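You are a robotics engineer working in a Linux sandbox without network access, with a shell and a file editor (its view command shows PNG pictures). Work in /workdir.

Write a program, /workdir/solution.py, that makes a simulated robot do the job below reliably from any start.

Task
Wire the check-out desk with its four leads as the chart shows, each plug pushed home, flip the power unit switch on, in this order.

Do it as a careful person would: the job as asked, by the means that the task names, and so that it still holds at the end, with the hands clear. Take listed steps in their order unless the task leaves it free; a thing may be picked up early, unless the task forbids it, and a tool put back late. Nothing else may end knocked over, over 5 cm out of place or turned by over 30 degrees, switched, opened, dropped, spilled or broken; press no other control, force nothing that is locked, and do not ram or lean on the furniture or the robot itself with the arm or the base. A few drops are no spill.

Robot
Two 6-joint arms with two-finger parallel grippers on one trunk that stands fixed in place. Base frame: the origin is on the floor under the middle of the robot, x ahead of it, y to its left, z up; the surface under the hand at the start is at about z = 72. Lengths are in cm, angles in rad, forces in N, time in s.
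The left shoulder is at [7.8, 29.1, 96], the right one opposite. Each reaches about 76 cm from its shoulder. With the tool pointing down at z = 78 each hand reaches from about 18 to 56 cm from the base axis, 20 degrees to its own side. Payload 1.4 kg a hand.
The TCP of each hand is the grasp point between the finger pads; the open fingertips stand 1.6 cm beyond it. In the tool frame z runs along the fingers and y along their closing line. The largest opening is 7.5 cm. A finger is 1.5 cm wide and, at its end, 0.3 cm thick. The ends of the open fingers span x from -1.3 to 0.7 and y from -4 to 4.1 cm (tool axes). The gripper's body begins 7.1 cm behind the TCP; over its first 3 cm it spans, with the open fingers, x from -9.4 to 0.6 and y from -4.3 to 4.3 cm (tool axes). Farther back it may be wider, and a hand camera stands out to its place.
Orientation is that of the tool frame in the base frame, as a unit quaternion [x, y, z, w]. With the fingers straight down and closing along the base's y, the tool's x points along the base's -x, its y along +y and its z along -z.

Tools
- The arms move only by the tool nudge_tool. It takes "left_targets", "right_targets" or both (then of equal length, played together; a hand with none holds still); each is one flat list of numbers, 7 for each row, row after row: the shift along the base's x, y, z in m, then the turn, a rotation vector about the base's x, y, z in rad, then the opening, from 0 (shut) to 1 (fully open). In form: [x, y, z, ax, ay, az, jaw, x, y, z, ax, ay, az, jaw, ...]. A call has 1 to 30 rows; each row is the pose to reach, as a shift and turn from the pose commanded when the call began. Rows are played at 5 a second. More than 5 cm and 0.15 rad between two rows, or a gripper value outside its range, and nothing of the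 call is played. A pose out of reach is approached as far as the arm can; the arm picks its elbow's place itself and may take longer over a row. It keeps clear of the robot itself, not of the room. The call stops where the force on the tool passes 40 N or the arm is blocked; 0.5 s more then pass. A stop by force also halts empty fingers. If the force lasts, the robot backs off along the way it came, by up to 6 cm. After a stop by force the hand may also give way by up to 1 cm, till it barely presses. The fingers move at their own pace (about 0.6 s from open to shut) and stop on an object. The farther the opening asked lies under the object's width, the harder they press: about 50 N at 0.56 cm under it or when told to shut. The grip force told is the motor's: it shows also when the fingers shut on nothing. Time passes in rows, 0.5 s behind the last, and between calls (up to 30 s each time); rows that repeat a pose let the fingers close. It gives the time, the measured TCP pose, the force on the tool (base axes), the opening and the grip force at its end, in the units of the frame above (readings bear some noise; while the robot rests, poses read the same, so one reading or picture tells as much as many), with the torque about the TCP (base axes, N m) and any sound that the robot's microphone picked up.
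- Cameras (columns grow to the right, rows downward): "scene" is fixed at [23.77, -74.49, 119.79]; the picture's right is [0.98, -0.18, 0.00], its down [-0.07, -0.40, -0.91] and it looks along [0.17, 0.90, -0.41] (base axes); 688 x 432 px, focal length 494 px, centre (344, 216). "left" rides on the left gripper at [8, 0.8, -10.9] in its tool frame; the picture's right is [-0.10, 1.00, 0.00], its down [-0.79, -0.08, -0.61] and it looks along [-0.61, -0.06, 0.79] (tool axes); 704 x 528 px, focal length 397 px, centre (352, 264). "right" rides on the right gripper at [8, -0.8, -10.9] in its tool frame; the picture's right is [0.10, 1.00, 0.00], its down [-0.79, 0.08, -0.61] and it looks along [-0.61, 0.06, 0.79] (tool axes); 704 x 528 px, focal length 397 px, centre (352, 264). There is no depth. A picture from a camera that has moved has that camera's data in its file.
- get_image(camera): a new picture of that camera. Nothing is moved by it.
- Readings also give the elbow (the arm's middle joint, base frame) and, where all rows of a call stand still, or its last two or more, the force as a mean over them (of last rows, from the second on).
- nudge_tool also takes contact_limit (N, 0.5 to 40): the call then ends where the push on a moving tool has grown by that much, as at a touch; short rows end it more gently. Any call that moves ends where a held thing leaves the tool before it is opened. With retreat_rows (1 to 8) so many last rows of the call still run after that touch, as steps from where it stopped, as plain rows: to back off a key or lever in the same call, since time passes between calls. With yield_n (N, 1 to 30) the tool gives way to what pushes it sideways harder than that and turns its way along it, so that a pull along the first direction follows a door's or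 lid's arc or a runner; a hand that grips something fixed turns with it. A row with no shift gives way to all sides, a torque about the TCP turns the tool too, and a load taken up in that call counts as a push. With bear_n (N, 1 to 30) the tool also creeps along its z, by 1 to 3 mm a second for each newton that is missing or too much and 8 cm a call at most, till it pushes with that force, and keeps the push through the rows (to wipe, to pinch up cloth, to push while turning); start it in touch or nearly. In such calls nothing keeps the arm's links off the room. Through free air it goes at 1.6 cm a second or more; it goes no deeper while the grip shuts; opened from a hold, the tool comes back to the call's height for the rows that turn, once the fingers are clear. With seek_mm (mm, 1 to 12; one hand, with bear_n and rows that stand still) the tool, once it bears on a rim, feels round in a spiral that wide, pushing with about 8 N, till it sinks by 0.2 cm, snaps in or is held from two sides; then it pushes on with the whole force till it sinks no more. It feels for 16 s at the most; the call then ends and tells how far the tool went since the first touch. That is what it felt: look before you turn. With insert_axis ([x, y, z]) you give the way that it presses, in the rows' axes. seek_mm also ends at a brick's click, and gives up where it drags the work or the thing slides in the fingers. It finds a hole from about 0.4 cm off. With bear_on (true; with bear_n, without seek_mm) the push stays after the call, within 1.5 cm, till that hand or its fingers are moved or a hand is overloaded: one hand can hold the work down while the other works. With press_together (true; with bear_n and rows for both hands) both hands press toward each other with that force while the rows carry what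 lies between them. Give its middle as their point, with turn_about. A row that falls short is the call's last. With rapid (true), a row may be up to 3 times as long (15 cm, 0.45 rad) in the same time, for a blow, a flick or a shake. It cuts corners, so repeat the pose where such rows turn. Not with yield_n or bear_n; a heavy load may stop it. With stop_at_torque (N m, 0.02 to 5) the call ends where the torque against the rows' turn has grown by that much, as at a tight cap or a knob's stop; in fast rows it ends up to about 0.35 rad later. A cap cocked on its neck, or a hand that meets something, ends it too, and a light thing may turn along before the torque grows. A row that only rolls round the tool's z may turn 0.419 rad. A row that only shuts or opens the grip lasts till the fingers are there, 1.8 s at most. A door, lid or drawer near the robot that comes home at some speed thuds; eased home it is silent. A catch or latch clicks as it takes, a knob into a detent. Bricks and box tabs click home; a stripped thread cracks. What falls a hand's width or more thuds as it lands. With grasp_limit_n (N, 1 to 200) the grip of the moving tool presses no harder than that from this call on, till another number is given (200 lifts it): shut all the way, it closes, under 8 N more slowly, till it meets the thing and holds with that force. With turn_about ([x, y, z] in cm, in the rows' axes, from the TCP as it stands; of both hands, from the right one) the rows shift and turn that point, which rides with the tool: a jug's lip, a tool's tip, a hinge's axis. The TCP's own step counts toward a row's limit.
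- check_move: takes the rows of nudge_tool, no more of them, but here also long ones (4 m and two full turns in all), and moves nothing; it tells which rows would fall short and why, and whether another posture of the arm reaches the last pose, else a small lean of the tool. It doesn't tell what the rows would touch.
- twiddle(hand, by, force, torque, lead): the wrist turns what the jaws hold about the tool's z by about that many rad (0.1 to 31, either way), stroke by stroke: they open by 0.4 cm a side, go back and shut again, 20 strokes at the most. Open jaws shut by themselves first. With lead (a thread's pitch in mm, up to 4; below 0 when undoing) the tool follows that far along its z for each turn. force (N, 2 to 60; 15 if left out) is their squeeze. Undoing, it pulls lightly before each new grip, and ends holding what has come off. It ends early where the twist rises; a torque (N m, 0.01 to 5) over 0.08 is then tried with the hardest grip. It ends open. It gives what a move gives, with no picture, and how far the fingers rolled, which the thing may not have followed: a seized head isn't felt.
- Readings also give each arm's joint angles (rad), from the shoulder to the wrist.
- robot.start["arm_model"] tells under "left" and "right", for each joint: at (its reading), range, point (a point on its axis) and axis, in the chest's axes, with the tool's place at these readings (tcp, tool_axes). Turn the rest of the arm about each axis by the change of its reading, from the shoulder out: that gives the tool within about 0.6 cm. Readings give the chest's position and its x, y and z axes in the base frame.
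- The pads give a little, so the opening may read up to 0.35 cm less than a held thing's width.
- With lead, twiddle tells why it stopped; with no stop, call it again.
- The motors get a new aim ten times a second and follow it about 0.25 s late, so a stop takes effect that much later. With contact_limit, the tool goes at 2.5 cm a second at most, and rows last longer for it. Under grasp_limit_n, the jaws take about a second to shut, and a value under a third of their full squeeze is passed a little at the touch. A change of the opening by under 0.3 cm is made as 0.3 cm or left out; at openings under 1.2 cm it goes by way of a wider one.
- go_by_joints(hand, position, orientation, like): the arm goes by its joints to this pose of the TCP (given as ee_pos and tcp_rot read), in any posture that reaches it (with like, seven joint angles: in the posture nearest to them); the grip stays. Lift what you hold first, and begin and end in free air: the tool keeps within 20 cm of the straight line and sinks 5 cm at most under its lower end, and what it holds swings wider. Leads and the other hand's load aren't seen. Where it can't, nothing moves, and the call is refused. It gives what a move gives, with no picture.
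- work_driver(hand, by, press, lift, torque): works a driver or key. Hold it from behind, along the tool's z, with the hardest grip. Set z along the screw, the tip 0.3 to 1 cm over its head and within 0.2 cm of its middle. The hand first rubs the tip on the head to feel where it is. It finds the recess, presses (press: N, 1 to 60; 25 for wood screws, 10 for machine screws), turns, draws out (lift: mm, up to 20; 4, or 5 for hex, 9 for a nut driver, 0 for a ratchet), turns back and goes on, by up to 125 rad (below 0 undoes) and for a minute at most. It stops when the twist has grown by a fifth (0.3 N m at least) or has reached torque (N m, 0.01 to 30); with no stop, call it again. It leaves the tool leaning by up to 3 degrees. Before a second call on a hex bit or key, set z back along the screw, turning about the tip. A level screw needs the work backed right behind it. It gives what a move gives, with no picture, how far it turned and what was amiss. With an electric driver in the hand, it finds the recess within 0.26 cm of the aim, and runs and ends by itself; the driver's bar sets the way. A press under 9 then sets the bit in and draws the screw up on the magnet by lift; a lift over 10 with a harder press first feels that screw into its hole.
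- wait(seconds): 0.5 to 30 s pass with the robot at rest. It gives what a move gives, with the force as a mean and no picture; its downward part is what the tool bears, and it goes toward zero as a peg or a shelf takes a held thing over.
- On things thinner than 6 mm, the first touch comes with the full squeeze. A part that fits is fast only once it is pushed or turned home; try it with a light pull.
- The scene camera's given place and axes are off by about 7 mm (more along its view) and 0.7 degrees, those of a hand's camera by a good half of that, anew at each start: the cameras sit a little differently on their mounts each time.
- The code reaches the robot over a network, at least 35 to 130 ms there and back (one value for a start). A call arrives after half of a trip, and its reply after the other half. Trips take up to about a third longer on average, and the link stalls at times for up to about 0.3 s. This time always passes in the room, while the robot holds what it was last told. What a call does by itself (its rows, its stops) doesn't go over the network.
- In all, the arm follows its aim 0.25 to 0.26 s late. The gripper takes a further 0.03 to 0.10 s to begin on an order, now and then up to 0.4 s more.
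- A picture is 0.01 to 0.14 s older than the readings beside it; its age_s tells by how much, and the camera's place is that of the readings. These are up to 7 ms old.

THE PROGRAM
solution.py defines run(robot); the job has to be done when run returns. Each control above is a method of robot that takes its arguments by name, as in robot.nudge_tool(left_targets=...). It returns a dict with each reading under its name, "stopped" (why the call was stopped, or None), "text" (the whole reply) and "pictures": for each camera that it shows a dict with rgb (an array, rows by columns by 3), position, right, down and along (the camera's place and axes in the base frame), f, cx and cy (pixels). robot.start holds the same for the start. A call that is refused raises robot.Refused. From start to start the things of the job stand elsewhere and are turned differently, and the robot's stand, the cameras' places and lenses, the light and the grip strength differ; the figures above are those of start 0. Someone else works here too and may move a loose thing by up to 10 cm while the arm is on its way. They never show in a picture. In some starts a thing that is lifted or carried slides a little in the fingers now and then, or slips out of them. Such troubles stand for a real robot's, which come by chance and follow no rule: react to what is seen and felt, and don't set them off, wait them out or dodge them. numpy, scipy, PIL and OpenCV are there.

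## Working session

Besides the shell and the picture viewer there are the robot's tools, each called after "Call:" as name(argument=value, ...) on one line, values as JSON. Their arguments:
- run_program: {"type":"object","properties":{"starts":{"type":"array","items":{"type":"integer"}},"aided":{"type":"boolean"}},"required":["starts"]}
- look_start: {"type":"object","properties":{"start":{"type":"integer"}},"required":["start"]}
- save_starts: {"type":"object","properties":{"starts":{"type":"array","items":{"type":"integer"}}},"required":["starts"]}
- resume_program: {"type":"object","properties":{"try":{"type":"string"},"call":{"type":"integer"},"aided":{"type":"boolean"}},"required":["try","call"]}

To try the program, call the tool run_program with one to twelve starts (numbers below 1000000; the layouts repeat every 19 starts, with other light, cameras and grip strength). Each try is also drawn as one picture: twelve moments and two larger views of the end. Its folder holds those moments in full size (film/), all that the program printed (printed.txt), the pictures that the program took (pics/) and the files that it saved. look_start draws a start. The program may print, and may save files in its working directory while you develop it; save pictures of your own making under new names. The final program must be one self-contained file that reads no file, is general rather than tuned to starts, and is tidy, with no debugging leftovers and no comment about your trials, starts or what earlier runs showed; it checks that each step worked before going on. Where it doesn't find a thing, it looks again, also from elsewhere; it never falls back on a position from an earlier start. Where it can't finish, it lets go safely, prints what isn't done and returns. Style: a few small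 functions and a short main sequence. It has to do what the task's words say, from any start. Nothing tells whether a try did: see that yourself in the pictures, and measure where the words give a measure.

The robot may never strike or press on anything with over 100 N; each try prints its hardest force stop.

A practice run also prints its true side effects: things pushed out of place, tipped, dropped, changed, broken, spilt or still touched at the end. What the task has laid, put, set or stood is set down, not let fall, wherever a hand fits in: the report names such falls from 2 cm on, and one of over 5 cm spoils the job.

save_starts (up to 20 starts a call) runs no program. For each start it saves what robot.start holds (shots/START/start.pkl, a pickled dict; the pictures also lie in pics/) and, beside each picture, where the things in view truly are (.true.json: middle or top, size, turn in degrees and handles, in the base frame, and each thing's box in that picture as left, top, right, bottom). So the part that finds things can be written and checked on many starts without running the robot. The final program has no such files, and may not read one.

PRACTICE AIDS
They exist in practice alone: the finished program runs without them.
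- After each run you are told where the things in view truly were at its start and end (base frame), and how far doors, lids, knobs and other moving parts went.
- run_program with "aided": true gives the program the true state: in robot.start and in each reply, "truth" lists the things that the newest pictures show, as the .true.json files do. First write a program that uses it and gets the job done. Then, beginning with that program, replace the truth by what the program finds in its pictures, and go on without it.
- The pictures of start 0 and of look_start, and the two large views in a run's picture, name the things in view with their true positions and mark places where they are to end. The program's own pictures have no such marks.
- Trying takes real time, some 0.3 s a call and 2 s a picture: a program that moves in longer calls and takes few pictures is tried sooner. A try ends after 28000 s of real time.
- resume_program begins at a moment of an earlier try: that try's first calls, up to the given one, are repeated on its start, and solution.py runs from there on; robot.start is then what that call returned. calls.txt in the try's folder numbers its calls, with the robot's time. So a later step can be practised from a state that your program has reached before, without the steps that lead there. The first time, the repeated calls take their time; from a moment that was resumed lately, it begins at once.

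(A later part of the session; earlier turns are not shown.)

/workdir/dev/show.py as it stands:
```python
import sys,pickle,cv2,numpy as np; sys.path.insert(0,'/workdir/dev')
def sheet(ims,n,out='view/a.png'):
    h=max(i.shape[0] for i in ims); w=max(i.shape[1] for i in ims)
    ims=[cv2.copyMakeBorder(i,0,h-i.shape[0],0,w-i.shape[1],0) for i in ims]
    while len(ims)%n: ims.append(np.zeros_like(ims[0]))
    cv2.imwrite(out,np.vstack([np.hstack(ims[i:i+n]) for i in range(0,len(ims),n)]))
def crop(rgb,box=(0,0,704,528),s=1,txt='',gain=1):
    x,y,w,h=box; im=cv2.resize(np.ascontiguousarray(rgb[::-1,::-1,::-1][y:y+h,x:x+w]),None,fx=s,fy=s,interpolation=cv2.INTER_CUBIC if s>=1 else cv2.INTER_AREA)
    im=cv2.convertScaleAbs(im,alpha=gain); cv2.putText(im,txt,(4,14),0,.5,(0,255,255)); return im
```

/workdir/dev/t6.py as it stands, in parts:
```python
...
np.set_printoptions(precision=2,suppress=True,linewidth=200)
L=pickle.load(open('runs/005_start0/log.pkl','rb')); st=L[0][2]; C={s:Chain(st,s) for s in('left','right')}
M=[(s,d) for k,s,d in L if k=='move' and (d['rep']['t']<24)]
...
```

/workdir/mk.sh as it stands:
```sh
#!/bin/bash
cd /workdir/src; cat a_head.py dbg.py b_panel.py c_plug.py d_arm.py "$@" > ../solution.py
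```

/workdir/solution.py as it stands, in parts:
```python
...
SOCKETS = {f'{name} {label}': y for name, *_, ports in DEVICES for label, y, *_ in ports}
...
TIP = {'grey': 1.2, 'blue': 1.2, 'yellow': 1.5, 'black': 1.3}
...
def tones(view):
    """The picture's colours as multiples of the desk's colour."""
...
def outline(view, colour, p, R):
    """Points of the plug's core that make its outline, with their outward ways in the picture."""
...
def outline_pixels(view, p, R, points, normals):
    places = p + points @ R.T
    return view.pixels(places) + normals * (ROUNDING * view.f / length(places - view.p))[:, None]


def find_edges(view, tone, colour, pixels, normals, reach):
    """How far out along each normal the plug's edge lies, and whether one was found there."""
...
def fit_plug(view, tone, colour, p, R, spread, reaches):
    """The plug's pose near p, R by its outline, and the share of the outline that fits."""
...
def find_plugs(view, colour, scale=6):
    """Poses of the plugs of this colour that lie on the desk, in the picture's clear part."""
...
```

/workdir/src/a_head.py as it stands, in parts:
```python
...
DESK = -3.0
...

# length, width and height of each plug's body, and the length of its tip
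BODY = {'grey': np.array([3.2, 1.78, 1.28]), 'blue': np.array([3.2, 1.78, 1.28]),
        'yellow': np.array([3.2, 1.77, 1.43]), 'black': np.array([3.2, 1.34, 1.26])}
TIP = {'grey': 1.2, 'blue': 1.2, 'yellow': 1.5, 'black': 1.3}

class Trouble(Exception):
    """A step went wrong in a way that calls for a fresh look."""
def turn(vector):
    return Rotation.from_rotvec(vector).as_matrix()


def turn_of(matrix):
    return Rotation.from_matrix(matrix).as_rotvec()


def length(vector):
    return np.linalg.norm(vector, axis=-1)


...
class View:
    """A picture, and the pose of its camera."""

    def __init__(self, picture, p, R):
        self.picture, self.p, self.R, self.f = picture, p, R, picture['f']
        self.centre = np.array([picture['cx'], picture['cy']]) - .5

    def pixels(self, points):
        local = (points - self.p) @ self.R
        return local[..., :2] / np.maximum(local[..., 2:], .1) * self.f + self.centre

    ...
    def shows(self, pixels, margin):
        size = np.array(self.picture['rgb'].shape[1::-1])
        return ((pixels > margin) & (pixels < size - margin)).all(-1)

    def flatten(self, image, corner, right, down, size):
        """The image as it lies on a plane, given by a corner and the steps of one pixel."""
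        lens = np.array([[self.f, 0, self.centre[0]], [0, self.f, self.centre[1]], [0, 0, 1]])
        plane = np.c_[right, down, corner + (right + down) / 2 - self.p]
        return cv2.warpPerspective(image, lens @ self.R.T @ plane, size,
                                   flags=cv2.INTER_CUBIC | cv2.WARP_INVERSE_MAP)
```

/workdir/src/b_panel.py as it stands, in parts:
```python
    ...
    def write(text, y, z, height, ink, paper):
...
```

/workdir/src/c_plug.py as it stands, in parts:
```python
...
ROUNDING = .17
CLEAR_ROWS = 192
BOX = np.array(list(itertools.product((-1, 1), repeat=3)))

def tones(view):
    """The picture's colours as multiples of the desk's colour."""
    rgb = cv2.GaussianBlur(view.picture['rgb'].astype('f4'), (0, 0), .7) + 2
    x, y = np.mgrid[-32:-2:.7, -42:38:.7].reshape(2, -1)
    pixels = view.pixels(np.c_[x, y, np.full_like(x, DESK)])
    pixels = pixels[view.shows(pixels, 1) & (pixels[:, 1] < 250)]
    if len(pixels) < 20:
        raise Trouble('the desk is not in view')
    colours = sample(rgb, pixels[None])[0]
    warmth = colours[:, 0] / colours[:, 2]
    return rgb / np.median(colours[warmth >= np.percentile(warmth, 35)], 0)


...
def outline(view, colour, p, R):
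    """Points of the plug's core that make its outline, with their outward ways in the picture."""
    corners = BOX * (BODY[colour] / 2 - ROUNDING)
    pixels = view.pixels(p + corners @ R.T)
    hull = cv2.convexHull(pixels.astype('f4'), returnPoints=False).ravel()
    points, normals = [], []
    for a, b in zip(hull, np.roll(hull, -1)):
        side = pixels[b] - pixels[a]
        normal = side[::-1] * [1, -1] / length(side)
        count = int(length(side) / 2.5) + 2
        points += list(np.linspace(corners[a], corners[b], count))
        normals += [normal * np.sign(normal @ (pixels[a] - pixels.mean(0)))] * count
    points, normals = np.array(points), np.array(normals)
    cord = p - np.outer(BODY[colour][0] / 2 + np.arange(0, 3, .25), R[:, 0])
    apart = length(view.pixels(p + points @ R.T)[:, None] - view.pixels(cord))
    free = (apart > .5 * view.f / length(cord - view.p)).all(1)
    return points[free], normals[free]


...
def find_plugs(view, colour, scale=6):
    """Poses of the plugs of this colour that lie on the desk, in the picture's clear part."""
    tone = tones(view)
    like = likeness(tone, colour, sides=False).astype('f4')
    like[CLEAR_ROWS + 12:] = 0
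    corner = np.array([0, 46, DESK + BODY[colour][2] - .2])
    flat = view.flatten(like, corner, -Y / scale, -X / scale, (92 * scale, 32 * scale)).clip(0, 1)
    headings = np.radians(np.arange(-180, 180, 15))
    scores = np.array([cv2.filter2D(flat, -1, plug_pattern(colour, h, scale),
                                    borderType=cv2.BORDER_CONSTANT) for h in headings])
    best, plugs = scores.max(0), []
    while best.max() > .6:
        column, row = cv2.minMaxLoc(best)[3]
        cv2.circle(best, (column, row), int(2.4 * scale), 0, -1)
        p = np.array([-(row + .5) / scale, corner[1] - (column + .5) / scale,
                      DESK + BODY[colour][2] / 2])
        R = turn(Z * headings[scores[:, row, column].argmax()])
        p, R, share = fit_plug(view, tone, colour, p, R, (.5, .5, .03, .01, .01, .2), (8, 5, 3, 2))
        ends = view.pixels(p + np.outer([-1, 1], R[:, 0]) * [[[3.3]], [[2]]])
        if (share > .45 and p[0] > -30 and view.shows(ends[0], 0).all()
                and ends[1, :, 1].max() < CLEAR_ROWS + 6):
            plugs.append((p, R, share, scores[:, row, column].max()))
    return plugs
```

View /workdir/view/a.png

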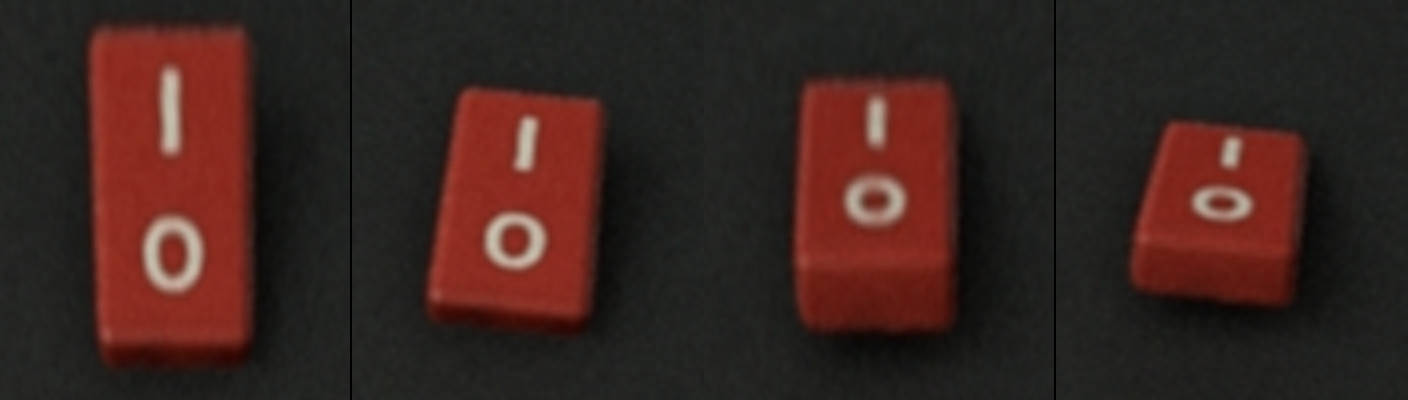

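```bash
cd /workdir && cp -r src src_old && python - <<'E'
import re
s=open('src/a_head.py').read()
s=s.replace("""# length, width and height of each plug's body, and the length of its tip
""","""# length, width and height of each plug's body, and how deep its tip goes into a socket
""").replace("TIP = {'grey': 1.2, 'blue': 1.2, 'yellow': 1.5, 'black': 1.3}","TIP = {'grey': .9, 'blue': .9, 'yellow': 1.22, 'black': .95}")
s=s.replace('''    def __init__(self, picture, p, R):
        self.picture, self.p, self.R, self.f = picture, p, R, picture['f']
''','''    def __init__(self, picture, p, R, fingertips=None):
        self.picture, self.p, self.R, self.f = picture, p, R, picture['f']
        self.fingertips = fingertips
''')
s=s.replace('''    def flatten(''','''    def clear(self, pixels):
        """Whether these pixels are clear of the hand, whose fingers widen toward the last rows."""
        columns, rows = np.moveaxis(pixels, -1, 0)
        clear = rows < 385
        widening = .7 + .08 * length(self.fingertips[0] - self.fingertips[1])
        for side, (column, row) in zip((1, -1), self.pixels(self.fingertips)):
            out, behind = side * (columns - column), rows - row
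            clear &= (behind < -6) | (out < -10) | (out > 14 + widening * behind)
        return clear

    def flatten(''')
open('src/a_head.py','w').write(s)

s=open('src/c_plug.py').read()
s=s.replace("CLEAR_ROWS = 192\n","")
s=s.replace("(pixels[:, 1] < 250)]","view.clear(pixels)]")
s=s.replace("free = (apart > .5 * view.f","free = (apart > .42 * view.f")
s=s.replace("""    like[CLEAR_ROWS + 12:] = 0
""","""    like *= view.clear(np.dstack(np.meshgrid(*map(np.arange, like.shape[::-1]))))
""")
s=s.replace("""        if (share > .45 and p[0] > -30 and view.shows(ends[0], 0).all()
                and ends[1, :, 1].max() < CLEAR_ROWS + 6):
            plugs.append((p, R, share, scores[:, row, column].max()))
""","""        if share > .45 and p[0] > -30 and view.shows(ends, 0).all() and view.clear(body).all():
            plugs.append((share + scores[:, row, column].max(), p, R))
""").replace("""        ends = view.pixels(p + np.outer([-1, 1], R[:, 0]) * [[[3.3]], [[2]]])
""","""        ends = view.pixels(p + np.outer([-3.3, 3.3], R[:, 0]))
        body = view.pixels(p + BOX * BODY[colour] / 2 @ R.T)
""").replace('"""Poses of the plugs of this colour that lie on the desk, in the picture\'s clear part."""','"""Quality and pose of each plug of this colour that lies on the desk in clear view."""')
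open('src/c_plug.py','w').write(s)
E
cat > src/d_arm.py <<'E'

# ---------------------------------------------------------------- the arms

JOINTS = [0, 1, 3, 4, 5, 6]
STIFFNESS = np.array([80, 80, 80, 10, 10, 10.])
FRICTION = np.radians([.45, 1.3, .9, .85, .55, .65])
FULL_GAP = 7.5
FINGERTIP = np.array([.6, 0, 1.55])
# corners of the gripper's body and of the camera, in the tool frame
HAND = np.r_[BOX * [5, 4.3, 1.5] + [-4.4, 0, -8.6], BOX * [1.5, 3, 1.5] + [8, 0, -10.9]]
WRIST_RADIUS = 3.4
WINDOW = 41.4


def hand_turn(tilt, heading=0.):
    """The tool's axes with the fingers tilted by degrees from straight down toward a heading."""
    return turn(Z * heading) @ turn(-Y * np.radians(tilt)) @ np.diag([-1., 1, -1])


def camera_of(picture):
    axes = np.c_[picture['right'], picture['down'], picture['along']]
    return np.array(picture['position'], float), Rotation.from_matrix(axes).as_matrix()


class Chain:
    """An arm's kinematics in the base frame."""

    def __init__(self, start, side):
        model, chest = start['arm_model'][side], np.array(start['chest position'])
        self.zero, self.range = np.array(model['at'])[JOINTS], np.array(model['range'])[JOINTS]
        self.points = np.array(model['point'])[JOINTS] + chest
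        axes = np.array(model['axis'])[JOINTS]
        self.axes = axes / length(axes)[:, None]
        self.tcp = np.array(model['tcp']) + chest
        self.tool = Rotation.from_matrix(np.array(model['tool_axes']).T).as_matrix()

    def links(self, q):
        """Places and axes of the joints, and the tool's pose."""
        R, shift, axes, points = np.eye(3), np.zeros(3), [], []
        for axis, point, angle in zip(self.axes, self.points, q - self.zero):
            axes.append(R @ axis)
            points.append(R @ point + shift)
            step = turn(axis * angle)
            shift, R = shift + R @ (point - step @ point), R @ step
        return np.array(points), np.array(axes), R @ self.tcp + shift, R @ self.tool

    def forward(self, q, offset=np.zeros(3)):
        """Place and axes of a point of the tool, and their Jacobian."""
        points, axes, p, R = self.links(q)
        p = p + R @ offset
        return p, R, np.c_[np.cross(axes, p - points), axes].T

    def inverse(self, p, R, q):
        for _ in range(40):
            at, axes, jacobian = self.forward(q)
            error = np.r_[p - at, turn_of(R @ axes.T)]
            if abs(error).max() < 1e-5:
                return q
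            step = np.linalg.solve(jacobian, error)
            q = q + step / max(1, abs(step).max() / .3)
        raise Trouble('a pose is out of reach')


class Arm:
    """One arm, with running estimates of its joints' errors and lags and of the desk's place."""

    def __init__(self, robot, side):
        self.robot, self.side, self.chain = robot, side, Chain(robot.start, side)
        self.read(robot.start)
        self.aim, self.seen_at, self.opening = self.q, self.q, FULL_GAP
        p, R, _ = self.chain.forward(self.q)
        eye, axes = camera_of(robot.start['pictures'][side])
        self.eye, self.eye_axes = R.T @ (eye - p), R.T @ axes
        self.read_eye = self.eye
        self.errors, self.desk = np.zeros(6), np.array([47., 10, 75])
        self.doubt = np.diag(np.r_[np.radians([1, 1.5, 1.5, 3, 2, 2]), 3, 3, 1] ** 2)
        self.sag, self.friction = np.zeros(6), FRICTION

    def read(self, reply):
        def reading(name):
            return np.array(reply[f'{self.side}_{name}'], float)

        axes = Rotation.from_quat(reading('tcp_rot')).as_matrix()
        self.q = self.chain.inverse(reading('ee_pos'), axes, reading('joint angles')[JOINTS])
        self.gap = float(reading('finger_gap'))
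        self.force = reading('ft_force')  # dbg

    def pose(self, offset=np.zeros(3)):
        p, R, _ = self.chain.forward(self.q + self.errors, offset)
        return p - self.desk, R

    def joints_for(self, p, R):
        return self.chain.inverse(p + self.desk, R, self.q + self.errors) - self.errors

    def view(self, picture):
        p, R = self.pose()
        tips = p + (FINGERTIP + np.outer([.5, -.5], Y) * self.gap) @ R.T
        return View(picture, p + R @ self.eye, R @ self.eye_axes, tips)

    def sensitivity(self):
        jacobian = self.chain.forward(self.q + self.errors, self.eye)[2]
        return np.c_[jacobian, -np.eye(6)[:, :3]]

    def locate(self, picture, reach):
        H = self.sensitivity()
        return locate(self.view(picture), H @ self.doubt @ H.T, reach)

    def learn(self, picture, change, left_over):
        """Take a located picture into the estimate."""
        H = self.sensitivity()
        before = H @ self.doubt @ H.T
        gain = self.doubt @ H.T @ np.linalg.inv(before)
        target = self.view(picture).moved(change)
        for _ in range(3):
            step = gain @ change
            self.errors, self.desk = self.errors + step[:6], self.desk + step[6:]
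            now = self.view(picture)
            change = np.r_[target.p - now.p, turn_of(target.R @ now.R.T)]
        self.doubt = self.doubt - gain @ (before - left_over) @ gain.T

    def picture(self):
        reply = self.robot.get_image(camera=self.side)
        self.truth = reply.get('truth')  # dbg
        picture = reply['pictures'][self.side]
        eye, axes = camera_of(picture)
        R = axes @ self.eye_axes.T
        self.q = self.chain.inverse(eye - R @ self.read_eye, R, self.q)
        return picture

    def look(self):
        """A new view, placed by the panels as far as they show."""
        picture = self.picture()
        drift = np.radians(.1) + .005 * length(self.q - self.seen_at)
        self.doubt = self.doubt + np.diag(np.r_[np.full(6, drift), .003, .003, .003] ** 2)
        self.seen_at = self.q
        fits = [self.locate(picture, 0)]
        if fits[0] is None or fits[0][2] < 15:
            fits.append(self.locate(picture, 3))
        best = max(filter(None, fits), key=lambda fit: fit[2], default=None)
        before = self.pose()[0]  # dbg
        if best:
            self.learn(picture, *best[:2])
        keep(self, self.view(picture), best, before)  # dbg
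        return self.view(picture)

    def fits(self, p, R):
        """Whether the joints allow this pose, clear of the desk, the devices and the window."""
        try:
            q = self.joints_for(p, R)
        except Trouble:
            return False
        x, y, z = (p + HAND @ R.T).T
        wrist = self.chain.links(q + self.errors)[0][4] - self.desk
        return ((abs(q - self.chain.range.mean(1)) < np.ptp(self.chain.range, axis=1) / 2 - .04).all()
                and max(*y, wrist[1] + WRIST_RADIUS) < WINDOW and min(z) > DESK + 1.8
                and (x < .55 * np.maximum(z - 7, 0) - .3).all())

    def reaches(self, poses):
        """Whether the arm can go through these poses, with some room toward the robot."""
        if not all(self.fits(p, R) for p, R in poses):
            return False
        rows = self.rows([self.joints_for(p - .6 * X, R) for p, R in poses], self.opening, np.inf)
        reply = self.robot.check_move(**{f'{self.side}_targets': np.ravel(rows).tolist()})
        if 'every row is in reach' not in reply['text']: say('  check', self.side[0], len(poses), poses[-1][0], reply['text'][:130])  # dbg
        return 'every row is in reach' in reply['text']

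    def rows(self, aims, opening, stride):
        """Rows that lead from the present aim through these aims, given in joint angles."""
        first_p, first_R, _ = self.chain.forward(self.aim)
        last_p, last_R, rows = first_p, first_R, []
        for aim in aims:
            p, R, _ = self.chain.forward(aim)
            twist = turn_of(R @ last_R.T)
            count = int(max(length(p - last_p), 25 * length(twist)) / stride) + 1
            for part in np.arange(1, count + 1) / count:
                rows.append([*(last_p + (p - last_p) * part - first_p) / 100,
                             *turn_of(turn(twist * part) @ last_R @ first_R.T), opening / FULL_GAP])
            last_p, last_R = p, R
        return rows

    def send(self, aims, opening=None, stride=3., hold=2):
        """Lead the arm's aim along straight lines, in one call."""
        opening = self.opening if opening is None else opening
        while len(rows := self.rows(aims, opening, stride)) + hold > 30:
            stride *= 1.1
        rows += rows[-1:] * hold
        q0 = self.q  # dbg
        try:
            reply = self.robot.nudge_tool(**{f'{self.side}_targets': np.ravel(rows).tolist()})
        except self.robot.Refused as refusal:
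            raise Trouble(f'a move was refused: {refusal}')
        self.read(reply)
        self.opening = opening
        self.aim = self.q if reply['stopped'] or 'out of reach' in reply['text'] else aims[-1]
        moved(self, reply, q0)  # dbg
        return reply

    def go(self, p, R, opening=None, stride=3., free=True):
        """Bring the tool to a pose, with each joint's aim ahead by its lag.

        In free air the lags are corrected by how far each joint has missed.
        """
        q = self.joints_for(p, R)
        way = np.sign(q - self.q) * (abs(q - self.q) > np.radians(.04))
        aim = np.where(way, q + self.sag + way * self.friction,
                       self.q + self.sag + .7 * (self.aim - self.q - self.sag))
        LOG.append(('go', self.side, dict(q0=self.q, aim0=self.aim, want=q, aim=aim, stride=stride, free=free, sag=self.sag, friction=self.friction)))  # dbg
        reply = self.send([aim], opening, stride)
        if reply['stopped']:
            raise Trouble(reply['stopped'])
        if free and self.aim is aim:
            miss = np.clip(q - self.q, -.02, .02) * abs(way)
            self.sag = np.clip(self.sag + .55 * miss, -.07, .07)
            self.friction = np.clip(self.friction + .25 * way * miss, FRICTION / 3, 2 * FRICTION)
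        return reply

    def relax(self, opening=None, hold=2):
        """Stay in place, with no push in any direction."""
        return self.send([self.q + self.sag], opening, hold=hold)

    def pushing(self, p, R, point, force):
        """The aim that presses a point of the tool ahead with this force, once at the pose."""
        q = self.joints_for(p, R)
        jacobian = self.chain.forward(q + self.errors, point)[2]
        way = np.linalg.solve(jacobian, np.eye(6)[0])
        return (q + self.sag + self.friction * np.clip(way / .01, -1, 1)
                + jacobian[0] / 100 * force / STIFFNESS)

    def find_desk(self):
        """Try places for the desk, the likeliest first, until the panels agree with one."""
        picture, guess, best = self.picture(), self.desk, None
        for x, y in sorted(itertools.product(range(-6, 7, 3), range(-20, 21, 5)), key=length):
            self.desk = guess + (x, y, 0)
            fit = self.locate(picture, 4)
            if fit and fit[2] >= 12 and (best is None or fit[2] > best[0][2]):
                best = fit, self.desk
            if best and best[0][2] >= 22:
                break
        self.desk = best[1] if best else guess
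        if best:
            self.learn(picture, *best[0][:2])
        return best is not None

    def find_fingers(self, views):
        """Correct the camera's place on the hand by the tips of the open fingers in these views."""
        greys = [cv2.cvtColor(view.picture['rgb'], cv2.COLOR_RGB2GRAY) for view in views]
        grey = np.max(greys, 0).astype('f4')
        view = View(views[0].picture, self.eye, self.eye_axes)
        tips = FINGERTIP + np.outer([-3.85, 3.85], Y)
        rays = [view.R @ np.r_[(finger_end(grey, pixel) - view.centre) / view.f, 1]
                for pixel in view.pixels(tips)]
        ranges = np.linalg.lstsq(np.c_[rays[0], -rays[1]], tips[0] - tips[1], rcond=None)[0]
        seen = self.eye + ranges[:, None] * rays
        shift = tips.mean(0) - seen.mean(0)
        say('fingers', self.side, shift, seen[0] - seen[1])  # dbg
        if length(shift) > 1.6 or length(seen[0] - seen[1] - tips[0] + tips[1]) > .35:
            return False
        self.eye = self.eye + shift
        self.desk = self.desk + self.pose()[1] @ shift
        self.doubt = self.doubt + np.diag(np.r_[np.radians(np.full(6, .5)), .4, .4, .4] ** 2)
        return True


def finger_end(grey, near):
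    """The end of the dark finger that reaches into the picture from its last rows."""
    left, top = near.round().astype(int) - 48
    window = cv2.GaussianBlur(grey[top:top + 120, left:left + 96], (0, 0), .7)
    level = (np.percentile(window[100:], 12) + np.median(window[:20])) / 2
    dark = cv2.resize(window, None, fx=4, fy=4, interpolation=cv2.INTER_CUBIC) < level
    dark = cv2.morphologyEx(dark.astype('u1'), cv2.MORPH_OPEN, np.ones((5, 5)))
    labels = cv2.connectedComponents(dark)[1]
    finger = np.bincount(labels[-30:].ravel(), dark[-30:].ravel()).argmax()
    rows, columns = np.nonzero(labels == finger)
    return np.array([columns[rows < rows.min() + 8].mean() + .5, rows.min()]) / 4 - .5 + (left, top)

E
cat > src/dbg.py <<'E'
import pickle, time, sys
np.set_printoptions(precision=2, suppress=True, linewidth=220)
LOG = []; TXT = open('log.txt', 'w'); COUNT = [0]
def say(*a): print(*[round(float(x), 2) if isinstance(x, (float, np.floating)) else x for x in a], file=TXT, flush=True)
def save(): pickle.dump(LOG, open('log.pkl', 'wb'))
def keep(arm, view, best, before):
    f = sys._getframe(2); tag = f.f_code.co_name + '<' + f.f_back.f_code.co_name
    pic = dict(view.picture); pic['rgb'] = cv2.imencode('.jpg', pic['rgb'], [1, 97, cv2.IMWRITE_JPEG_SAMPLING_FACTOR, cv2.IMWRITE_JPEG_SAMPLING_FACTOR_444])[1]
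    LOG.append(('look', arm.side, dict(tag=tag, pic=pic, p=view.p, R=view.R, tips=view.fingertips, q=arm.q, aim=arm.aim, truth=arm.truth, gap=arm.gap, tool=arm.pose(), errors=arm.errors, desk=arm.desk, support=best[2] if best else 0)))
    say(' look #%d' % COUNT[0], arm.side[0], tag, best[2] if best else 0, 'tcp', arm.pose()[0], 'surprise', arm.pose()[0] - before); COUNT[0] += 1
def note(**k): [l for l in LOG if l[0] == 'look'][-1][2].setdefault('notes', []).append(k)
def moved(arm, rep, q0):
    LOG.append(('move', arm.side, dict(q0=q0, q=arm.q, aim=arm.aim, rep={k: v for k, v in rep.items() if k not in ('pictures', 'truth')})))
    extra = [l for l in rep['text'].split('\n') if not l.startswith(('left_', 'right_', 'chest', 't:', 'left joints allow', 'right joints allow', 'stopped in', 'stops so', 'hardest'))]
    say(arm.side[0], rep['t'], 'at', arm.pose()[0], 'e', np.degrees(arm.aim - arm.q), 'F', arm.force, 'gap', arm.gap, *(['!!'] if rep['stopped'] or extra else []), rep['stopped'] or '', *extra)
E
```

```text
(no output)
```

```bash
cd /workdir && cat > src/e_grip.py <<'E'

# ---------------------------------------------------------------- handling a plug

LEVEL = np.eye(3)
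CARRY_HEIGHT = 1.6
LANE = -8.5
# where a tip tries again, in y and z, after it has missed its socket
SEARCH = [(0, 0), (0, 0), (0, .17), (0, -.17), (.17, 0), (-.17, 0)]


class Plug:
    """One end of a lead: its socket, and where it was last seen."""

    def __init__(self, colour, socket):
        self.colour, self.socket, self.size = colour, socket, BODY[colour]
        self.seat = np.array([-self.size[0] / 2, SOCKETS[socket], 0])
        self.p, self.R, self.home = self.seat, LEVEL, False

    def heading(self):
        return np.arctan2(self.R[1, 0], self.R[0, 0])

    def seated(self):
        """Whether it sticks in its socket, home or not."""
        return self.p[2] > -1 and length(self.p - self.seat) < 1.2

    def lying_at(self, x, y):
        return np.array([x, y, DESK + self.size[2] / 2])


class Grip:
    """A way for an arm to hold a plug; hand is the tool's turn relative to the plug."""

    def __init__(self, arm, plug, hand, exact):
        self.arm, self.plug, self.hand, self.exact = arm, plug, hand, exact
        self.opening = plug.size[1] + 1.4 + 2 * abs(hand[0, 1])
        self.clamp(*self.grasp())

    def grasp(self, away=0.):
        """The tool's pose round the plug, or away from it with the plug in clear view."""
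        R = self.plug.R @ self.hand
        lean = abs(R[2, 1]) * (self.opening / 2 + .2)
        tip = self.plug.p - .7 * np.cross(R[:, 1], Z) + (.15 - self.plug.size[2] / 2 + lean) * Z
        return tip - R @ (FINGERTIP + away * np.array([.5, 0, .87])), R

    def clamp(self, p, R):
        """Note how the plug sits between pads that close on it with the tool at this pose."""
        self.offset = R.T @ (self.plug.p - p) * [1, 0, 1]
        ahead = R.T @ self.plug.R[:, 0] * [1, 0, 1]
        ahead, side = ahead / length(ahead), Y * np.sign(self.hand[1, 1])
        self.axes = np.c_[ahead, side, np.cross(ahead, side)]

    def pose(self):
        p, R = self.arm.pose(self.offset)
        return p, R @ self.axes

    def tool_for(self, p, R=LEVEL):
        tool = R @ self.axes.T
        return p - tool @ self.offset, tool

    def route(self, place, R=LEVEL):
        """The tool's poses that carry the plug to above a place, behind the parked plugs."""
        x, y, _ = self.plug.p
        lane = min(LANE, place[0])
        stops = [(x, y, self.plug.R)]
        if abs(place[1] - y) > 4:
            stops += [(lane, y, self.plug.R)] * int(x > lane + 1) + [(lane, place[1], R)]
        stops.append((min(place[0], -5), place[1], R))
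        return [self.tool_for(np.array([x, y, CARRY_HEIGHT]), R) for x, y, R in stops]

    def holds(self):
        return -.35 < self.arm.gap - self.plug.size[1] < .15

    def go(self, p, R, stride, free=True):
        """Move the tool with the plug in it."""
        self.arm.go(p, R, stride=stride, free=free)
        if not self.holds():
            raise Trouble(f'the {self.plug.colour} plug has slipped')

    def measure(self, spread, least=.45):
        """Look how the plug sits in the fingers."""
        view = self.arm.look()
        p, R, share = fit_plug(view, tones(view), self.plug.colour, *self.pose(), spread, (6, 4, 2, 2))
        p0, R0 = self.pose(); note(colour=self.plug.colour, p0=p0, R0=R0, p=p, R=R, share=share)  # dbg
        say('   measure', share, R0.T @ (p - p0), np.degrees(turn_of(R0.T @ R)), 'offset', self.offset)  # dbg
        if share > least:
            tool_p, tool_R = self.arm.pose()
            self.offset, self.axes = tool_R.T @ (p - tool_p), tool_R.T @ R

    def take(self):
        p, R = self.grasp()
        for height, stride in ((2, 2), (.6, 1), (0, .5)):
            self.arm.go(p + height * Z, R, self.opening, stride, free=height > 0)
            self.arm.look()
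        say('   grasp miss', self.arm.pose()[0] - p)  # dbg
        self.arm.relax(0, hold=3)
        if not self.holds():
            raise Trouble(f'the fingers did not close on the {self.plug.colour} plug alone')
        self.arm.look()
        self.clamp(*self.arm.pose())
        self.measure((.2, .1, .04, .01, .02, .01))

    def release(self):
        self.plug.p, self.plug.R = self.pose()
        self.arm.relax(self.plug.size[1] + 1.2, hold=3)
        p, R = self.arm.pose()
        self.arm.go(p + 2 * Z, R, stride=1, free=False)
        self.arm.go(p + 7 * Z, R)

    def put_down(self, place, R=LEVEL):
        for height, stride in ((1.2, 1.5), (.4, .6), (0, .4)):
            self.arm.look()
            self.go(*self.tool_for(place + height * Z, R), stride, free=height > 0)
        say('   put miss', self.pose()[0] - place)  # dbg
        self.release()
        self.plug.p, self.plug.R = place, R

    def line_up(self, touch):
        """Bring the tip just short of the panel, and true to the place where it is to touch."""
        for gap in (1, .6, .4, .32, .28, .25, .25):
            self.go(*self.tool_for(touch - gap * X), .3)
            self.arm.look()
            say('   line', gap, self.nose() - touch - self.tip() * X)  # dbg
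            if gap < .5 and length((self.nose() - touch)[1:]) < .07:
                break

    def tip(self):
        return self.plug.size[0] / 2 + TIP[self.plug.colour]

    def nose(self):
        p, R = self.pose()
        return p + self.tip() * R[:, 0]

    def press(self, target, force):
        """Press the plug straight toward a place and ease off. Tells whether it snapped in."""
        nose = self.offset + self.tip() * self.axes[:, 0]
        forces = [*np.arange(0, force, 4), force, force, force, *np.arange(force - 6, 2, -6), 2]
        reply = self.arm.send([self.arm.pushing(*self.tool_for(target), nose, force)
                               for force in forces], stride=1.2)
        if not self.holds():
            raise Trouble(f'the {self.plug.colour} plug has slipped')
        self.arm.look()
        say('   pressed', force, 'nose', self.nose() - self.plug.seat * Y, reply.get('heard'))  # dbg
        return 'snap' in str(reply.get('heard'))

    def withdraw(self):
        """Draw the tip straight back, clear of the panel."""
        p, R = self.arm.pose()
        for way in (1, 2, 3.5, 5):
            if self.nose()[0] > -.6:
                self.go(p - (max(self.nose()[0], 0) + way) * X, R, 1, free=False)

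    def insert(self):
        """Find the socket with the tip."""
        seat, front = self.plug.seat, TIP[self.plug.colour] * X
        self.go(*self.tool_for(seat - front - 1.8 * X), 1)
        self.arm.look()
        self.measure((.2, .05, .2, .01, .06, .01))
        for y, z in SEARCH:
            self.line_up(seat - front + (0, y, z))
            if self.press(seat + (0, y, z), 12):
                return True
            if self.nose()[0] > .33:
                return False
            sight = self.offset - self.arm.eye
            self.offset = self.offset - sight / (sight @ self.axes[:, 0]) * self.nose()[0] * .7
            self.withdraw()
        raise Trouble(f'the tip did not find {self.plug.socket}')

    def push_home(self):
        return any(self.press(self.plug.seat, force) for force in (22, 27, 31))

E
cat > src/f_job.py <<'E'

# ---------------------------------------------------------------- the job

CHART = {'grey': ('TERMINAL SCAN', 'SCANNER USB'), 'blue': ('TERMINAL PRINT', 'PRINTER USB'),
         'yellow': ('ROUTER LAN', 'TERMINAL NET'), 'black': ('POWER DC OUT', 'TERMINAL DC IN')}
HANDOVER = -14.3
# Each step takes the plug for a socket to a parking place at this y, or plugs it in (None).
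# The long leads cross the desk end by end, so that no cord is pulled taut, covers a waiting
# plug or is hooked through another.
STEPS = [('TERMINAL PRINT', None), ('PRINTER USB', None), ('POWER DC OUT', 2.8),
         ('SCANNER USB', -2.8), ('TERMINAL NET', None), ('ROUTER LAN', None),
         ('TERMINAL SCAN', HANDOVER), ('TERMINAL DC IN', 15), ('SCANNER USB', 28),
         ('TERMINAL SCAN', -2.8), ('SCANNER USB', None), ('POWER DC OUT', HANDOVER),
         ('TERMINAL SCAN', None), ('TERMINAL DC IN', None), ('POWER DC OUT', None)]
REST = {'left': np.array([-11, 28, 14]), 'right': np.array([-11, -35, 14])}
SWEEP = {'left': (0, 10, 20, 30), 'right': (-9, -19, -29, -37)}
ROCKER = np.array([4.3, -37.5, 3.3])


class Job:
    def __init__(self, robot):
        self.arms = [Arm(robot, 'right'), Arm(robot, 'left')]
        self.plugs = {socket: Plug(colour, socket) for colour in CHART for socket in CHART[colour]}
        self.busy, self.grip, self.switched_on = None, None, False

    def use(self, arm):
        """Send the other arm to its resting place."""
        if self.busy not in (arm, None):
            self.busy.go(REST[self.busy.side], hand_turn(15))
        self.busy = arm

    def find_desk(self):
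        for arm, y in zip(self.arms, (-20, 20)):
            arm.desk = self.arms[0].desk
            for tilt, shift in ((20, 0), (10, -8), (20, 5), (0, -12)):
                arm.go(np.array([33, y + shift * np.sign(y), 91]) - arm.desk, hand_turn(tilt))
                if arm.find_desk():
                    break
            else:
                raise Trouble(f'the {arm.side} hand did not find the desk')
            say('desk', arm.side, arm.desk, np.degrees(arm.errors))  # dbg
            arm.go(REST[arm.side], hand_turn(15))

    def sweep(self, arm, tilt, x, z=11):
        """Views of the arm's half of the desk."""
        self.use(arm)
        views = []
        for y in SWEEP[arm.side]:
            arm.go(np.array([x - arm.desk[0], y, z]), hand_turn(tilt), FULL_GAP)
            views.append(arm.look())
        return views

    def find_fingers(self):
        for arm in self.arms:
            if not any(arm.find_fingers(self.sweep(arm, tilt, 29)) for tilt in (-5, -12)):
                raise Trouble(f'the {arm.side} camera did not find the fingertips')

    def loose(self, colour):
        return [plug for plug in self.plugs.values() if plug.colour == colour and not plug.seated()]

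    def survey(self, colours, first=False):
        """Look over the whole desk for the loose plugs of these colours."""
        seen = {colour: [] for colour in colours}
        loose = {c: [self.plugs[s] for s in CHART[c]] if first else self.loose(c) for c in colours}
        for (tilt, x, z), arm in itertools.product(((-5, 29, 11), (-15, 26, 9), (5, 33, 7)),
                                                   sorted(self.arms, key=lambda a: a is not self.busy)):
            for view, colour in itertools.product(self.sweep(arm, tilt, x, z), colours):
                seen[colour] += find_plugs(view, colour)
            best = {colour: distinct(seen[colour])[:len(loose[colour])] for colour in colours}
            say('survey', {c: [(round(q, 2), p[:2]) for q, p, R in distinct(seen[c])] for c in colours})  # dbg
            if all(len(best[colour]) == len(loose[colour]) for colour in colours):
                break
        for colour in colours:
            order = min(itertools.permutations(loose[colour], len(best[colour])), key=lambda plugs: sum(
                length(plug.p - p) ** 2 for plug, (_, p, _) in zip(plugs, best[colour])))
            for plug, (_, p, R) in zip(order, best[colour]):
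                plug.p, plug.R = p, R
        if any(len(best[colour]) < len(loose[colour]) for colour in colours):
            raise Trouble('a plug is not to be seen')

    def spot(self, arm, plug):
        """Look for the plug near its last place."""
        found = find_plugs(arm.look(), plug.colour)
        say('   spot', plug.p, [(round(q, 2), p, round(np.degrees(np.arctan2(R[1, 0], R[0, 0])))) for q, p, R in found])  # dbg
        found = [(p, R) for _, p, R in found
                 if min(self.loose(plug.colour), key=lambda other: length(other.p - p)) is plug]
        if found:
            plug.p, plug.R = min(found, key=lambda pose: length(pose[0] - plug.p))
            note(colour=plug.colour, p=plug.p, R=plug.R, share=0)  # dbg
        return bool(found)

    def inspect(self, arm, plug):
        """Look whether the plug sticks in its socket, and how far it is from home."""
        self.use(arm)
        arm.go(plug.seat + (-2, 0, 7), hand_turn(25))
        view = arm.look()
        p, R, share = fit_plug(view, tones(view), plug.colour, plug.seat - .2 * X, LEVEL,
                               (.5, .05, .05, .01, .03, .03), (9, 5, 3, 2))
        note(colour=plug.colour, p=p, R=R, share=share)  # dbg
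        say('   inspect', plug.socket, share, p - plug.seat)  # dbg
        plug.home = share > .4 and p[0] > plug.seat[0] - .22
        if share > .4:
            plug.p, plug.R = p, R
        elif plug.seated():
            plug.p = plug.lying_at(-5, plug.seat[1])

    def arms_for(self, y):
        return self.arms[::-1] if y + self.arms[0].desk[1] > 0 else self.arms

    def grips(self, arm, plug):
        """The grips by which the arm can lift the plug, the one for plugging in first."""
        for flip, tilt in ((0, 30), (0, 15), (0, 0), (0, -15), (0, -30), (180, 0), (180, 15)):
            for lean, swerve in itertools.product((0, 10, 18), (0, 12, -12, 25, -25)):
                hand = plug.R.T @ turn(X * np.radians(lean)) @ hand_turn(
                    tilt, plug.heading() + np.radians(flip + swerve))
                grip = Grip(arm, plug, hand, (tilt, lean) == (30, 0) and abs(swerve) < 20)
                poses = [grip.grasp(7), grip.grasp()]
                if all(arm.fits(*pose) for pose in poses):
                    self.use(arm)
                    if arm.reaches(poses):
                        grip.label = flip, tilt, lean, swerve  # dbg
                        yield grip
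                    break

    def places(self, plug, y):
        """Free places to lay the plug down on its way to y, the best first."""
        places = [plug.lying_at(x, at + shift) for at in (y, HANDOVER, min(plug.p[1], 30))
                  for shift in (0, 1.5, -1.5, 3, -3) for x in (-5, -7.5, -10.5, -13, -16)]
        others = [other.p for other in self.plugs.values() if other is not plug]
        free = [place for place in places if (abs(place - others)[:, :2] > (5, 3.6)).any(1).all()]
        return sorted(free, key=lambda place: abs(place[1] - y) - place[0])

    def plan(self, plug, parking):
        """A grip, and the place and turn to which it takes the plug."""
        y = plug.seat[1] if parking is None else parking
        arms = self.arms_for((plug.p[1] + y) / 2)
        for arm in arms if parking is None else ():
            grip = next(self.grips(arm, plug), None)
            if grip and grip.exact and arm.reaches(grip.route(plug.seat) + [grip.tool_for(plug.seat)]):
                return grip, plug.seat, LEVEL
        grips = {}
        for R in LEVEL, turn(Z * plug.heading() / 2):
            for place, arm in itertools.product(self.places(plug, y), arms):
                if length(place - plug.p) < 1.5 and length(turn_of(R.T @ plug.R)) < .2:
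                    continue
                if arm not in grips:
                    grips[arm] = list(itertools.islice(self.grips(arm, plug), 3))
                for grip in grips[arm]:
                    poses = grip.route(place, R) + [grip.tool_for(place, R)]
                    if all(arm.fits(*pose) for pose in poses):
                        self.use(arm)
                        if arm.reaches(poses):
                            return grip, place, R
        raise Trouble(f'no hand can move the {plug.colour} plug')

    def approach(self, plug, parking):
        """Bring a hand over the plug, wherever it has got to. Gives what plan gives."""
        away = 7
        for _ in range(8):
            plan = grip, place, _ = self.plan(plug, parking)
            say('  plan', grip.arm.side, grip.label, 'from', plug.p, round(np.degrees(plug.heading())), 'to', place)  # dbg
            self.use(grip.arm)
            grip.arm.go(*grip.grasp(away), grip.opening)
            last_p, last_R = plug.p, plug.R
            if not self.spot(grip.arm, plug):
                if away == 7:
                    self.survey([plug.colour])
                away = 7
            elif length(plug.p - last_p) > 1 or length(turn_of(plug.R.T @ last_R)) > .15:
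                away = 7
            elif away == 7:
                away = 4.5
            else:
                return plan
        raise Trouble(f'the {plug.colour} plug is not where it was seen')

    def push_again(self, plug):
        """Push a plug home that sticks in its socket."""
        arm = self.arms_for(plug.seat[1])[0]
        self.inspect(arm, plug)
        if plug.seated() and not plug.home:
            self.grip = Grip(arm, plug, hand_turn(30), True)
            arm.go(*self.grip.grasp(4.5), self.grip.opening)
            self.grip.take()
            self.finish(plug, False)

    def finish(self, plug, snapped):
        grip = self.grip
        snapped = snapped or grip.push_home()
        grip.release()
        self.grip = None
        self.inspect(grip.arm, plug)

    def advance(self, plug, parking):
        """Take the plug as far toward its parking place or socket as one grip allows."""
        grip, place, R = self.approach(plug, parking)
        self.grip = grip
        grip.take()
        for pose in grip.route(place, R):
            grip.go(*pose, 2)
        if place is plug.seat:
            self.finish(plug, grip.insert())
        else:
            grip.put_down(place, R)
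            self.grip = None

    def let_go(self):
        """Lay down what a hand holds, and lift the hand clear."""
        grip, self.grip = self.grip, None
        if grip is None:
            return
        arm, plug = grip.arm, grip.plug
        at_socket = grip.nose()[0] > -.3 and abs(grip.nose()[2]) < 1
        try:
            if grip.holds():
                grip.withdraw()
                x, y, _ = grip.pose()[0]
                R = turn(Z * np.arctan2(*grip.pose()[1][1::-1, 0]))
                return grip.put_down(plug.lying_at(min(x, -4.5), y), R)
        except Trouble:
            pass
        grip.release()
        plug.p = plug.lying_at(*plug.p[:2])
        if at_socket:
            self.inspect(arm, plug)

    def step(self, plug, parking):
        """Park the plug at this y, or with None plug it in."""
        troubles = 0
        for _ in range(12):
            if plug.home or troubles > (6 if parking is None else 2) or (
                    parking is not None and abs(plug.p[1] - parking) < 3.2 and plug.p[0] > -8):
                return
            try:
                self.let_go()
                if plug.seated():
                    self.push_again(plug)
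                else:
                    self.advance(plug, parking)
            except Trouble as trouble:
                troubles += 1
                say('TROUBLE', trouble)  # dbg
                print(f'{plug.socket}: {trouble}')

    def unwired(self):
        return [plug for plug in self.plugs.values() if not plug.home]

    def wire(self):
        for socket, parking in STEPS:
            say('STEP', socket, parking)  # dbg
            self.step(self.plugs[socket], parking)
            self.let_go()
        for _ in range(3):
            for plug in sorted(self.plugs.values(), key=lambda plug: -plug.seat[1]):
                self.inspect(self.arms_for(plug.seat[1])[0], plug)
            if not self.unwired():
                return
            for plug in self.unwired():
                self.step(plug, None)
                self.let_go()
        raise Trouble('not every plug stays home')

    def rocker(self, arm):
        """Whether the rocker is on: then its face tilts away, and it looks shorter."""
        arm.go(ROCKER + (-6.3, 0, 10.5), hand_turn(30), 0)
        view = arm.look()
        rgb = view.flatten(view.picture['rgb'], ROCKER + (4, 2.5, 0), -Y / 20, -X / 20, (100, 150))
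        red = rgb[..., 0] > 1.8 * rgb[..., 1:].max(-1) + 8
        rows = np.nonzero(red.sum(1) > 15)[0]
        if len(rows) < 40:
            raise Trouble('the switch is not to be seen')
        say('rocker', np.ptp(rows) / 20)  # dbg
        return np.ptp(rows) / 20 < 4.2

    def switch_on(self):
        arm, R = self.arms[0], hand_turn(42)
        self.use(arm)
        for ahead in (.7, .9, .5, None):
            self.switched_on = self.rocker(arm)
            if self.switched_on or ahead is None:
                return
            over = ROCKER + ahead * X - R @ FINGERTIP
            for height in (5, 2.2, 1.4, .9, .5, .1, -.4):
                if arm.go(over + height * Z, R, stride=2 if height > 2 else .5, free=height > 1).get('heard'):
                    break
                arm.look()
            arm.go(over + 5 * Z, R, stride=1.5, free=False)


def distinct(sightings):
    """The best sighting of each plug, the best first."""
    kept = []
    for sighting in sorted(sightings, key=lambda sighting: -sighting[0]):
        if all(length(sighting[1] - other[1]) > 2.5 for other in kept):
            kept.append(sighting)
    return kept


def run(robot):
    job = Job(robot)
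    try:
        job.find_desk()
        job.find_fingers()
        job.survey(list(CHART), first=True)
        job.wire()
        job.switch_on()
    except Trouble as trouble:
        print(f'Stopped: {trouble}.')
    finally: save()  # dbg
    try:
        job.let_go()
        job.use(None)
    except Trouble as trouble:
        print(f'A hand could not be cleared: {trouble}.')
    for plug in job.unwired():
        print(f'Not done: the {plug.colour} plug is not home in {plug.socket}.')
    print('The desk is wired and switched on.' if job.switched_on else 'Not done: the switch is off.')
E
./mk.sh e_grip.py f_job.py; python -c "
import ast;ast.parse(open('/workdir/solution.py').read())"
cat > dev/env.py <<'E'
import sys; sys.path.insert(0,'/workdir/dev')
from show import *
import glob
for f in('a_head','b_panel','c_plug'): exec(open(f'/workdir/src/{f}.py').read())
np.set_printoptions(precision=2,suppress=True,linewidth=200)
def rundir(run): return glob.glob(f'/workdir/runs/{run}*')[0]
def log(run): return pickle.load(open(rundir(run)+'/log.pkl','rb'))
def looks(run): return [dict(d,side=s) for k,s,d in log(run) if k=='look']
def vw(d):
    if d['pic']['rgb'].ndim<3: d['pic']['rgb']=cv2.imdecode(d['pic']['rgb'],1)
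    return View(d['pic'],d['p'],d['R'],d.get('tips'))
def overlay(v,colour,p,R,r=75,s=3,txt='',gain=1.5):
    t=tones(v); pts,nr=outline(v,colour,p,R); px=outline_pixels(v,p,R,pts,nr); off,f=find_edges(v,t,colour,px,nr,2)
    c=v.pixels(p).round(); im=cv2.getRectSubPix(v.picture['rgb'],(2*r+1,2*r+1),tuple(c))[:,:,::-1]
    im=cv2.convertScaleAbs(cv2.resize(im,None,fx=s,fy=s,interpolation=cv2.INTER_CUBIC),alpha=gain)
    for a,n,o,k in zip(px,nr,off,f):
        cv2.circle(im,tuple(((a+n*o*k-c+r+.5)*s).astype(int)),1,(0,255,0) if k and abs(o)<1 else (0,255,255) if k else (0,0,255),-1)
    im=im[::-1,::-1].copy(); cv2.putText(im,txt,(3,14),0,.5,(0,255,255)); return im
E
cat > dev/see.py <<'E'
# usage: see.py RUN full|fit N N N...
from env import *
L=looks(sys.argv[1]); mode=sys.argv[2]; ids=[int(a) for a in sys.argv[3:]]; ims=[]
for i in ids:
    d=L[i]; v=vw(d)
    if mode=='full': ims.append(crop(v.picture['rgb'],(0,100,704,428),s=.62 if len(ids)>4 else 1,txt=f"#{i} {d['tag']}",gain=1.4))
    elif mode=='mid': ims.append(crop(v.picture['rgb'],(212,200,280,240),s=1.25,txt=f"#{i} {d['tag']}",gain=1.5))
    else:
        n=d['notes'][-1]; ims.append(overlay(v,n['colour'],n['p'],n['R'],r=58,txt=f"#{i} {d['tag'][:9]} {n['share']:.2f}"))
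sheet(ims,(3 if len(ids)>4 else 2) if mode=='full' else 4)
E
```

```text
(no output)
```

Call:
run_program(starts=[0], aided=true)

```text
start 0: the program ran to its end; ended at 955 s after 816 calls; force stops 0; side effects: none; picture: runs/010_start0/film.png
truly, at the start (base frame, cm): grey lead middle [27.1, -11.0, 72.2]; grey plug middle [37.8, 7.6, 72.6], turned -83.0 degrees; grey plug middle [42.1, -26.1, 72.6], turned -83.0 degrees; blue lead middle [35.5, 21.9, 72.3]; blue plug middle [42.9, 32.1, 72.6], turned -83.0 degrees; blue plug middle [45.1, 13.7, 72.6], turned -83.0 degrees; yellow lead middle [30.4, -14.8, 72.3]; yellow plug middle [35.5, -3.3, 72.7], turned -70.0 degrees; yellow plug middle [41.7, -20.3, 72.7], turned -70.0 degrees; black lead middle [27.4, 31.6, 72.2]; black plug middle [44.1, 45.3, 72.6], turned -104.0 degrees; black plug middle [36.0, 11.8, 72.6], turned -104.0 degrees; power unit switch middle [53.5, -27.5, 78.3], turned to -14.0 degrees (shut -14.0, open 14.0)
truly, at the end (base frame, cm): grey lead middle [31.9, 18.5, 72.7]; grey plug middle [44.9, 25.4, 72.8], turned -89.0 degrees; grey plug middle [47.8, 12.8, 75.0], turned -90.0 degrees; blue lead middle [38.8, 25.0, 73.7]; blue plug middle [47.8, 31.8, 75.0], turned -90.0 degrees; blue plug middle [47.8, 18.4, 74.9], turned -90.0 degrees; yellow lead middle [38.9, -4.3, 73.3]; yellow plug middle [48.1, 1.6, 75.0], turned -90.0 degrees; yellow plug middle [48.1, -10.2, 75.0], turned -90.0 degrees; black lead middle [37.6, -2.0, 73.1]; black plug middle [38.5, 28.8, 72.6], turned -10.0 degrees; black plug middle [47.9, -27.5, 75.0], turned -90.0 degrees; power unit switch middle [53.5, -27.5, 78.3], turned to -14.0 degrees (shut -14.0, open 14.0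); return carton middle [21.7, -51.5, 73.8], turned -90.0 degrees
truly, parts that move: power unit switch turns from -14 (shut) to 14 (open) degrees: -14 at the start, -14 to -14 on the way, -14 at the end
 the grey plug
SCANNER USB: no hand can move the grey plug
TERMINAL DC IN: no hand can move the black plug
TERMINAL DC IN: no hand can move the black plug
TERMINAL DC IN: no hand can move the black plug
TERMINAL DC IN: no hand can move the black plug
TERMINAL DC IN: no hand can move the black plug
TERMINAL DC IN: no hand can move the black plug
TERMINAL DC IN: no hand can move the black plug
SCANNER USB: no hand can move the grey plug
SCANNER USB: no hand can move the grey plug
SCANNER USB: no hand can move the grey plug
SCANNER USB: no hand can move the grey plug
SCANNER USB: no hand can move the grey plug
SCANNER USB: no hand can move the grey plug
SCANNER USB: no hand can move the grey plug
TERMINAL DC IN: no hand can move the black plug
TERMINAL DC IN: no hand can move the black plug
TERMINAL DC IN: no hand can move the black plug
TERMINAL DC IN: no hand can move the black plug
TERMINAL DC IN: no hand can move the black plug
TERMINAL DC IN: no hand can move the black plug
TERMINAL DC IN: no hand can move the black plug
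SCANNER USB: no hand can move the grey plug
SCANNER USB: no hand can move the grey plug
SCANNER USB: no hand can move the grey plug
SCANNER USB: no hand can move the grey plug
SCANNER USB: no hand can move the grey plug
SCANNER USB: no hand can move the grey plug
SCANNER USB: no hand can move the grey plug
TERMINAL DC IN: no hand can move the black plug
TERMINAL DC IN: no hand can move the black plug
TERMINAL DC IN: no hand can move the black plug
TERMINAL DC IN: no hand can move the black plug
TERMINAL DC IN: no hand can move the black plug
TERMINAL DC IN: no hand can move the black plug
TERMINAL DC IN: no hand can move the black plug
SCANNER USB: no hand can move the grey plug
SCANNER USB: no hand can move the grey plug
SCANNER USB: no hand can move the grey plug
SCANNER USB: no hand can move the grey plug
SCANNER USB: no hand can move the grey plug
SCANNER USB: no hand can move the grey plug
SCANNER USB: no hand can move the grey plug
TERMINAL DC IN: no hand can move the black plug
TERMINAL DC IN: no hand can move the black plug
TERMINAL DC IN: no hand can move the black plug
TERMINAL DC IN: no hand can move the black plug
TERMINAL DC IN: no hand can move the black plug
TERMINAL DC IN: no hand can move the black plug
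TERMINAL DC IN: no hand can move the black plug
Stopped: not every plug stays home.
Not done: the grey plug is not home in SCANNER USB.
Not done: the black plug is not home in TERMINAL DC IN.
Not done: the switch is off.
```

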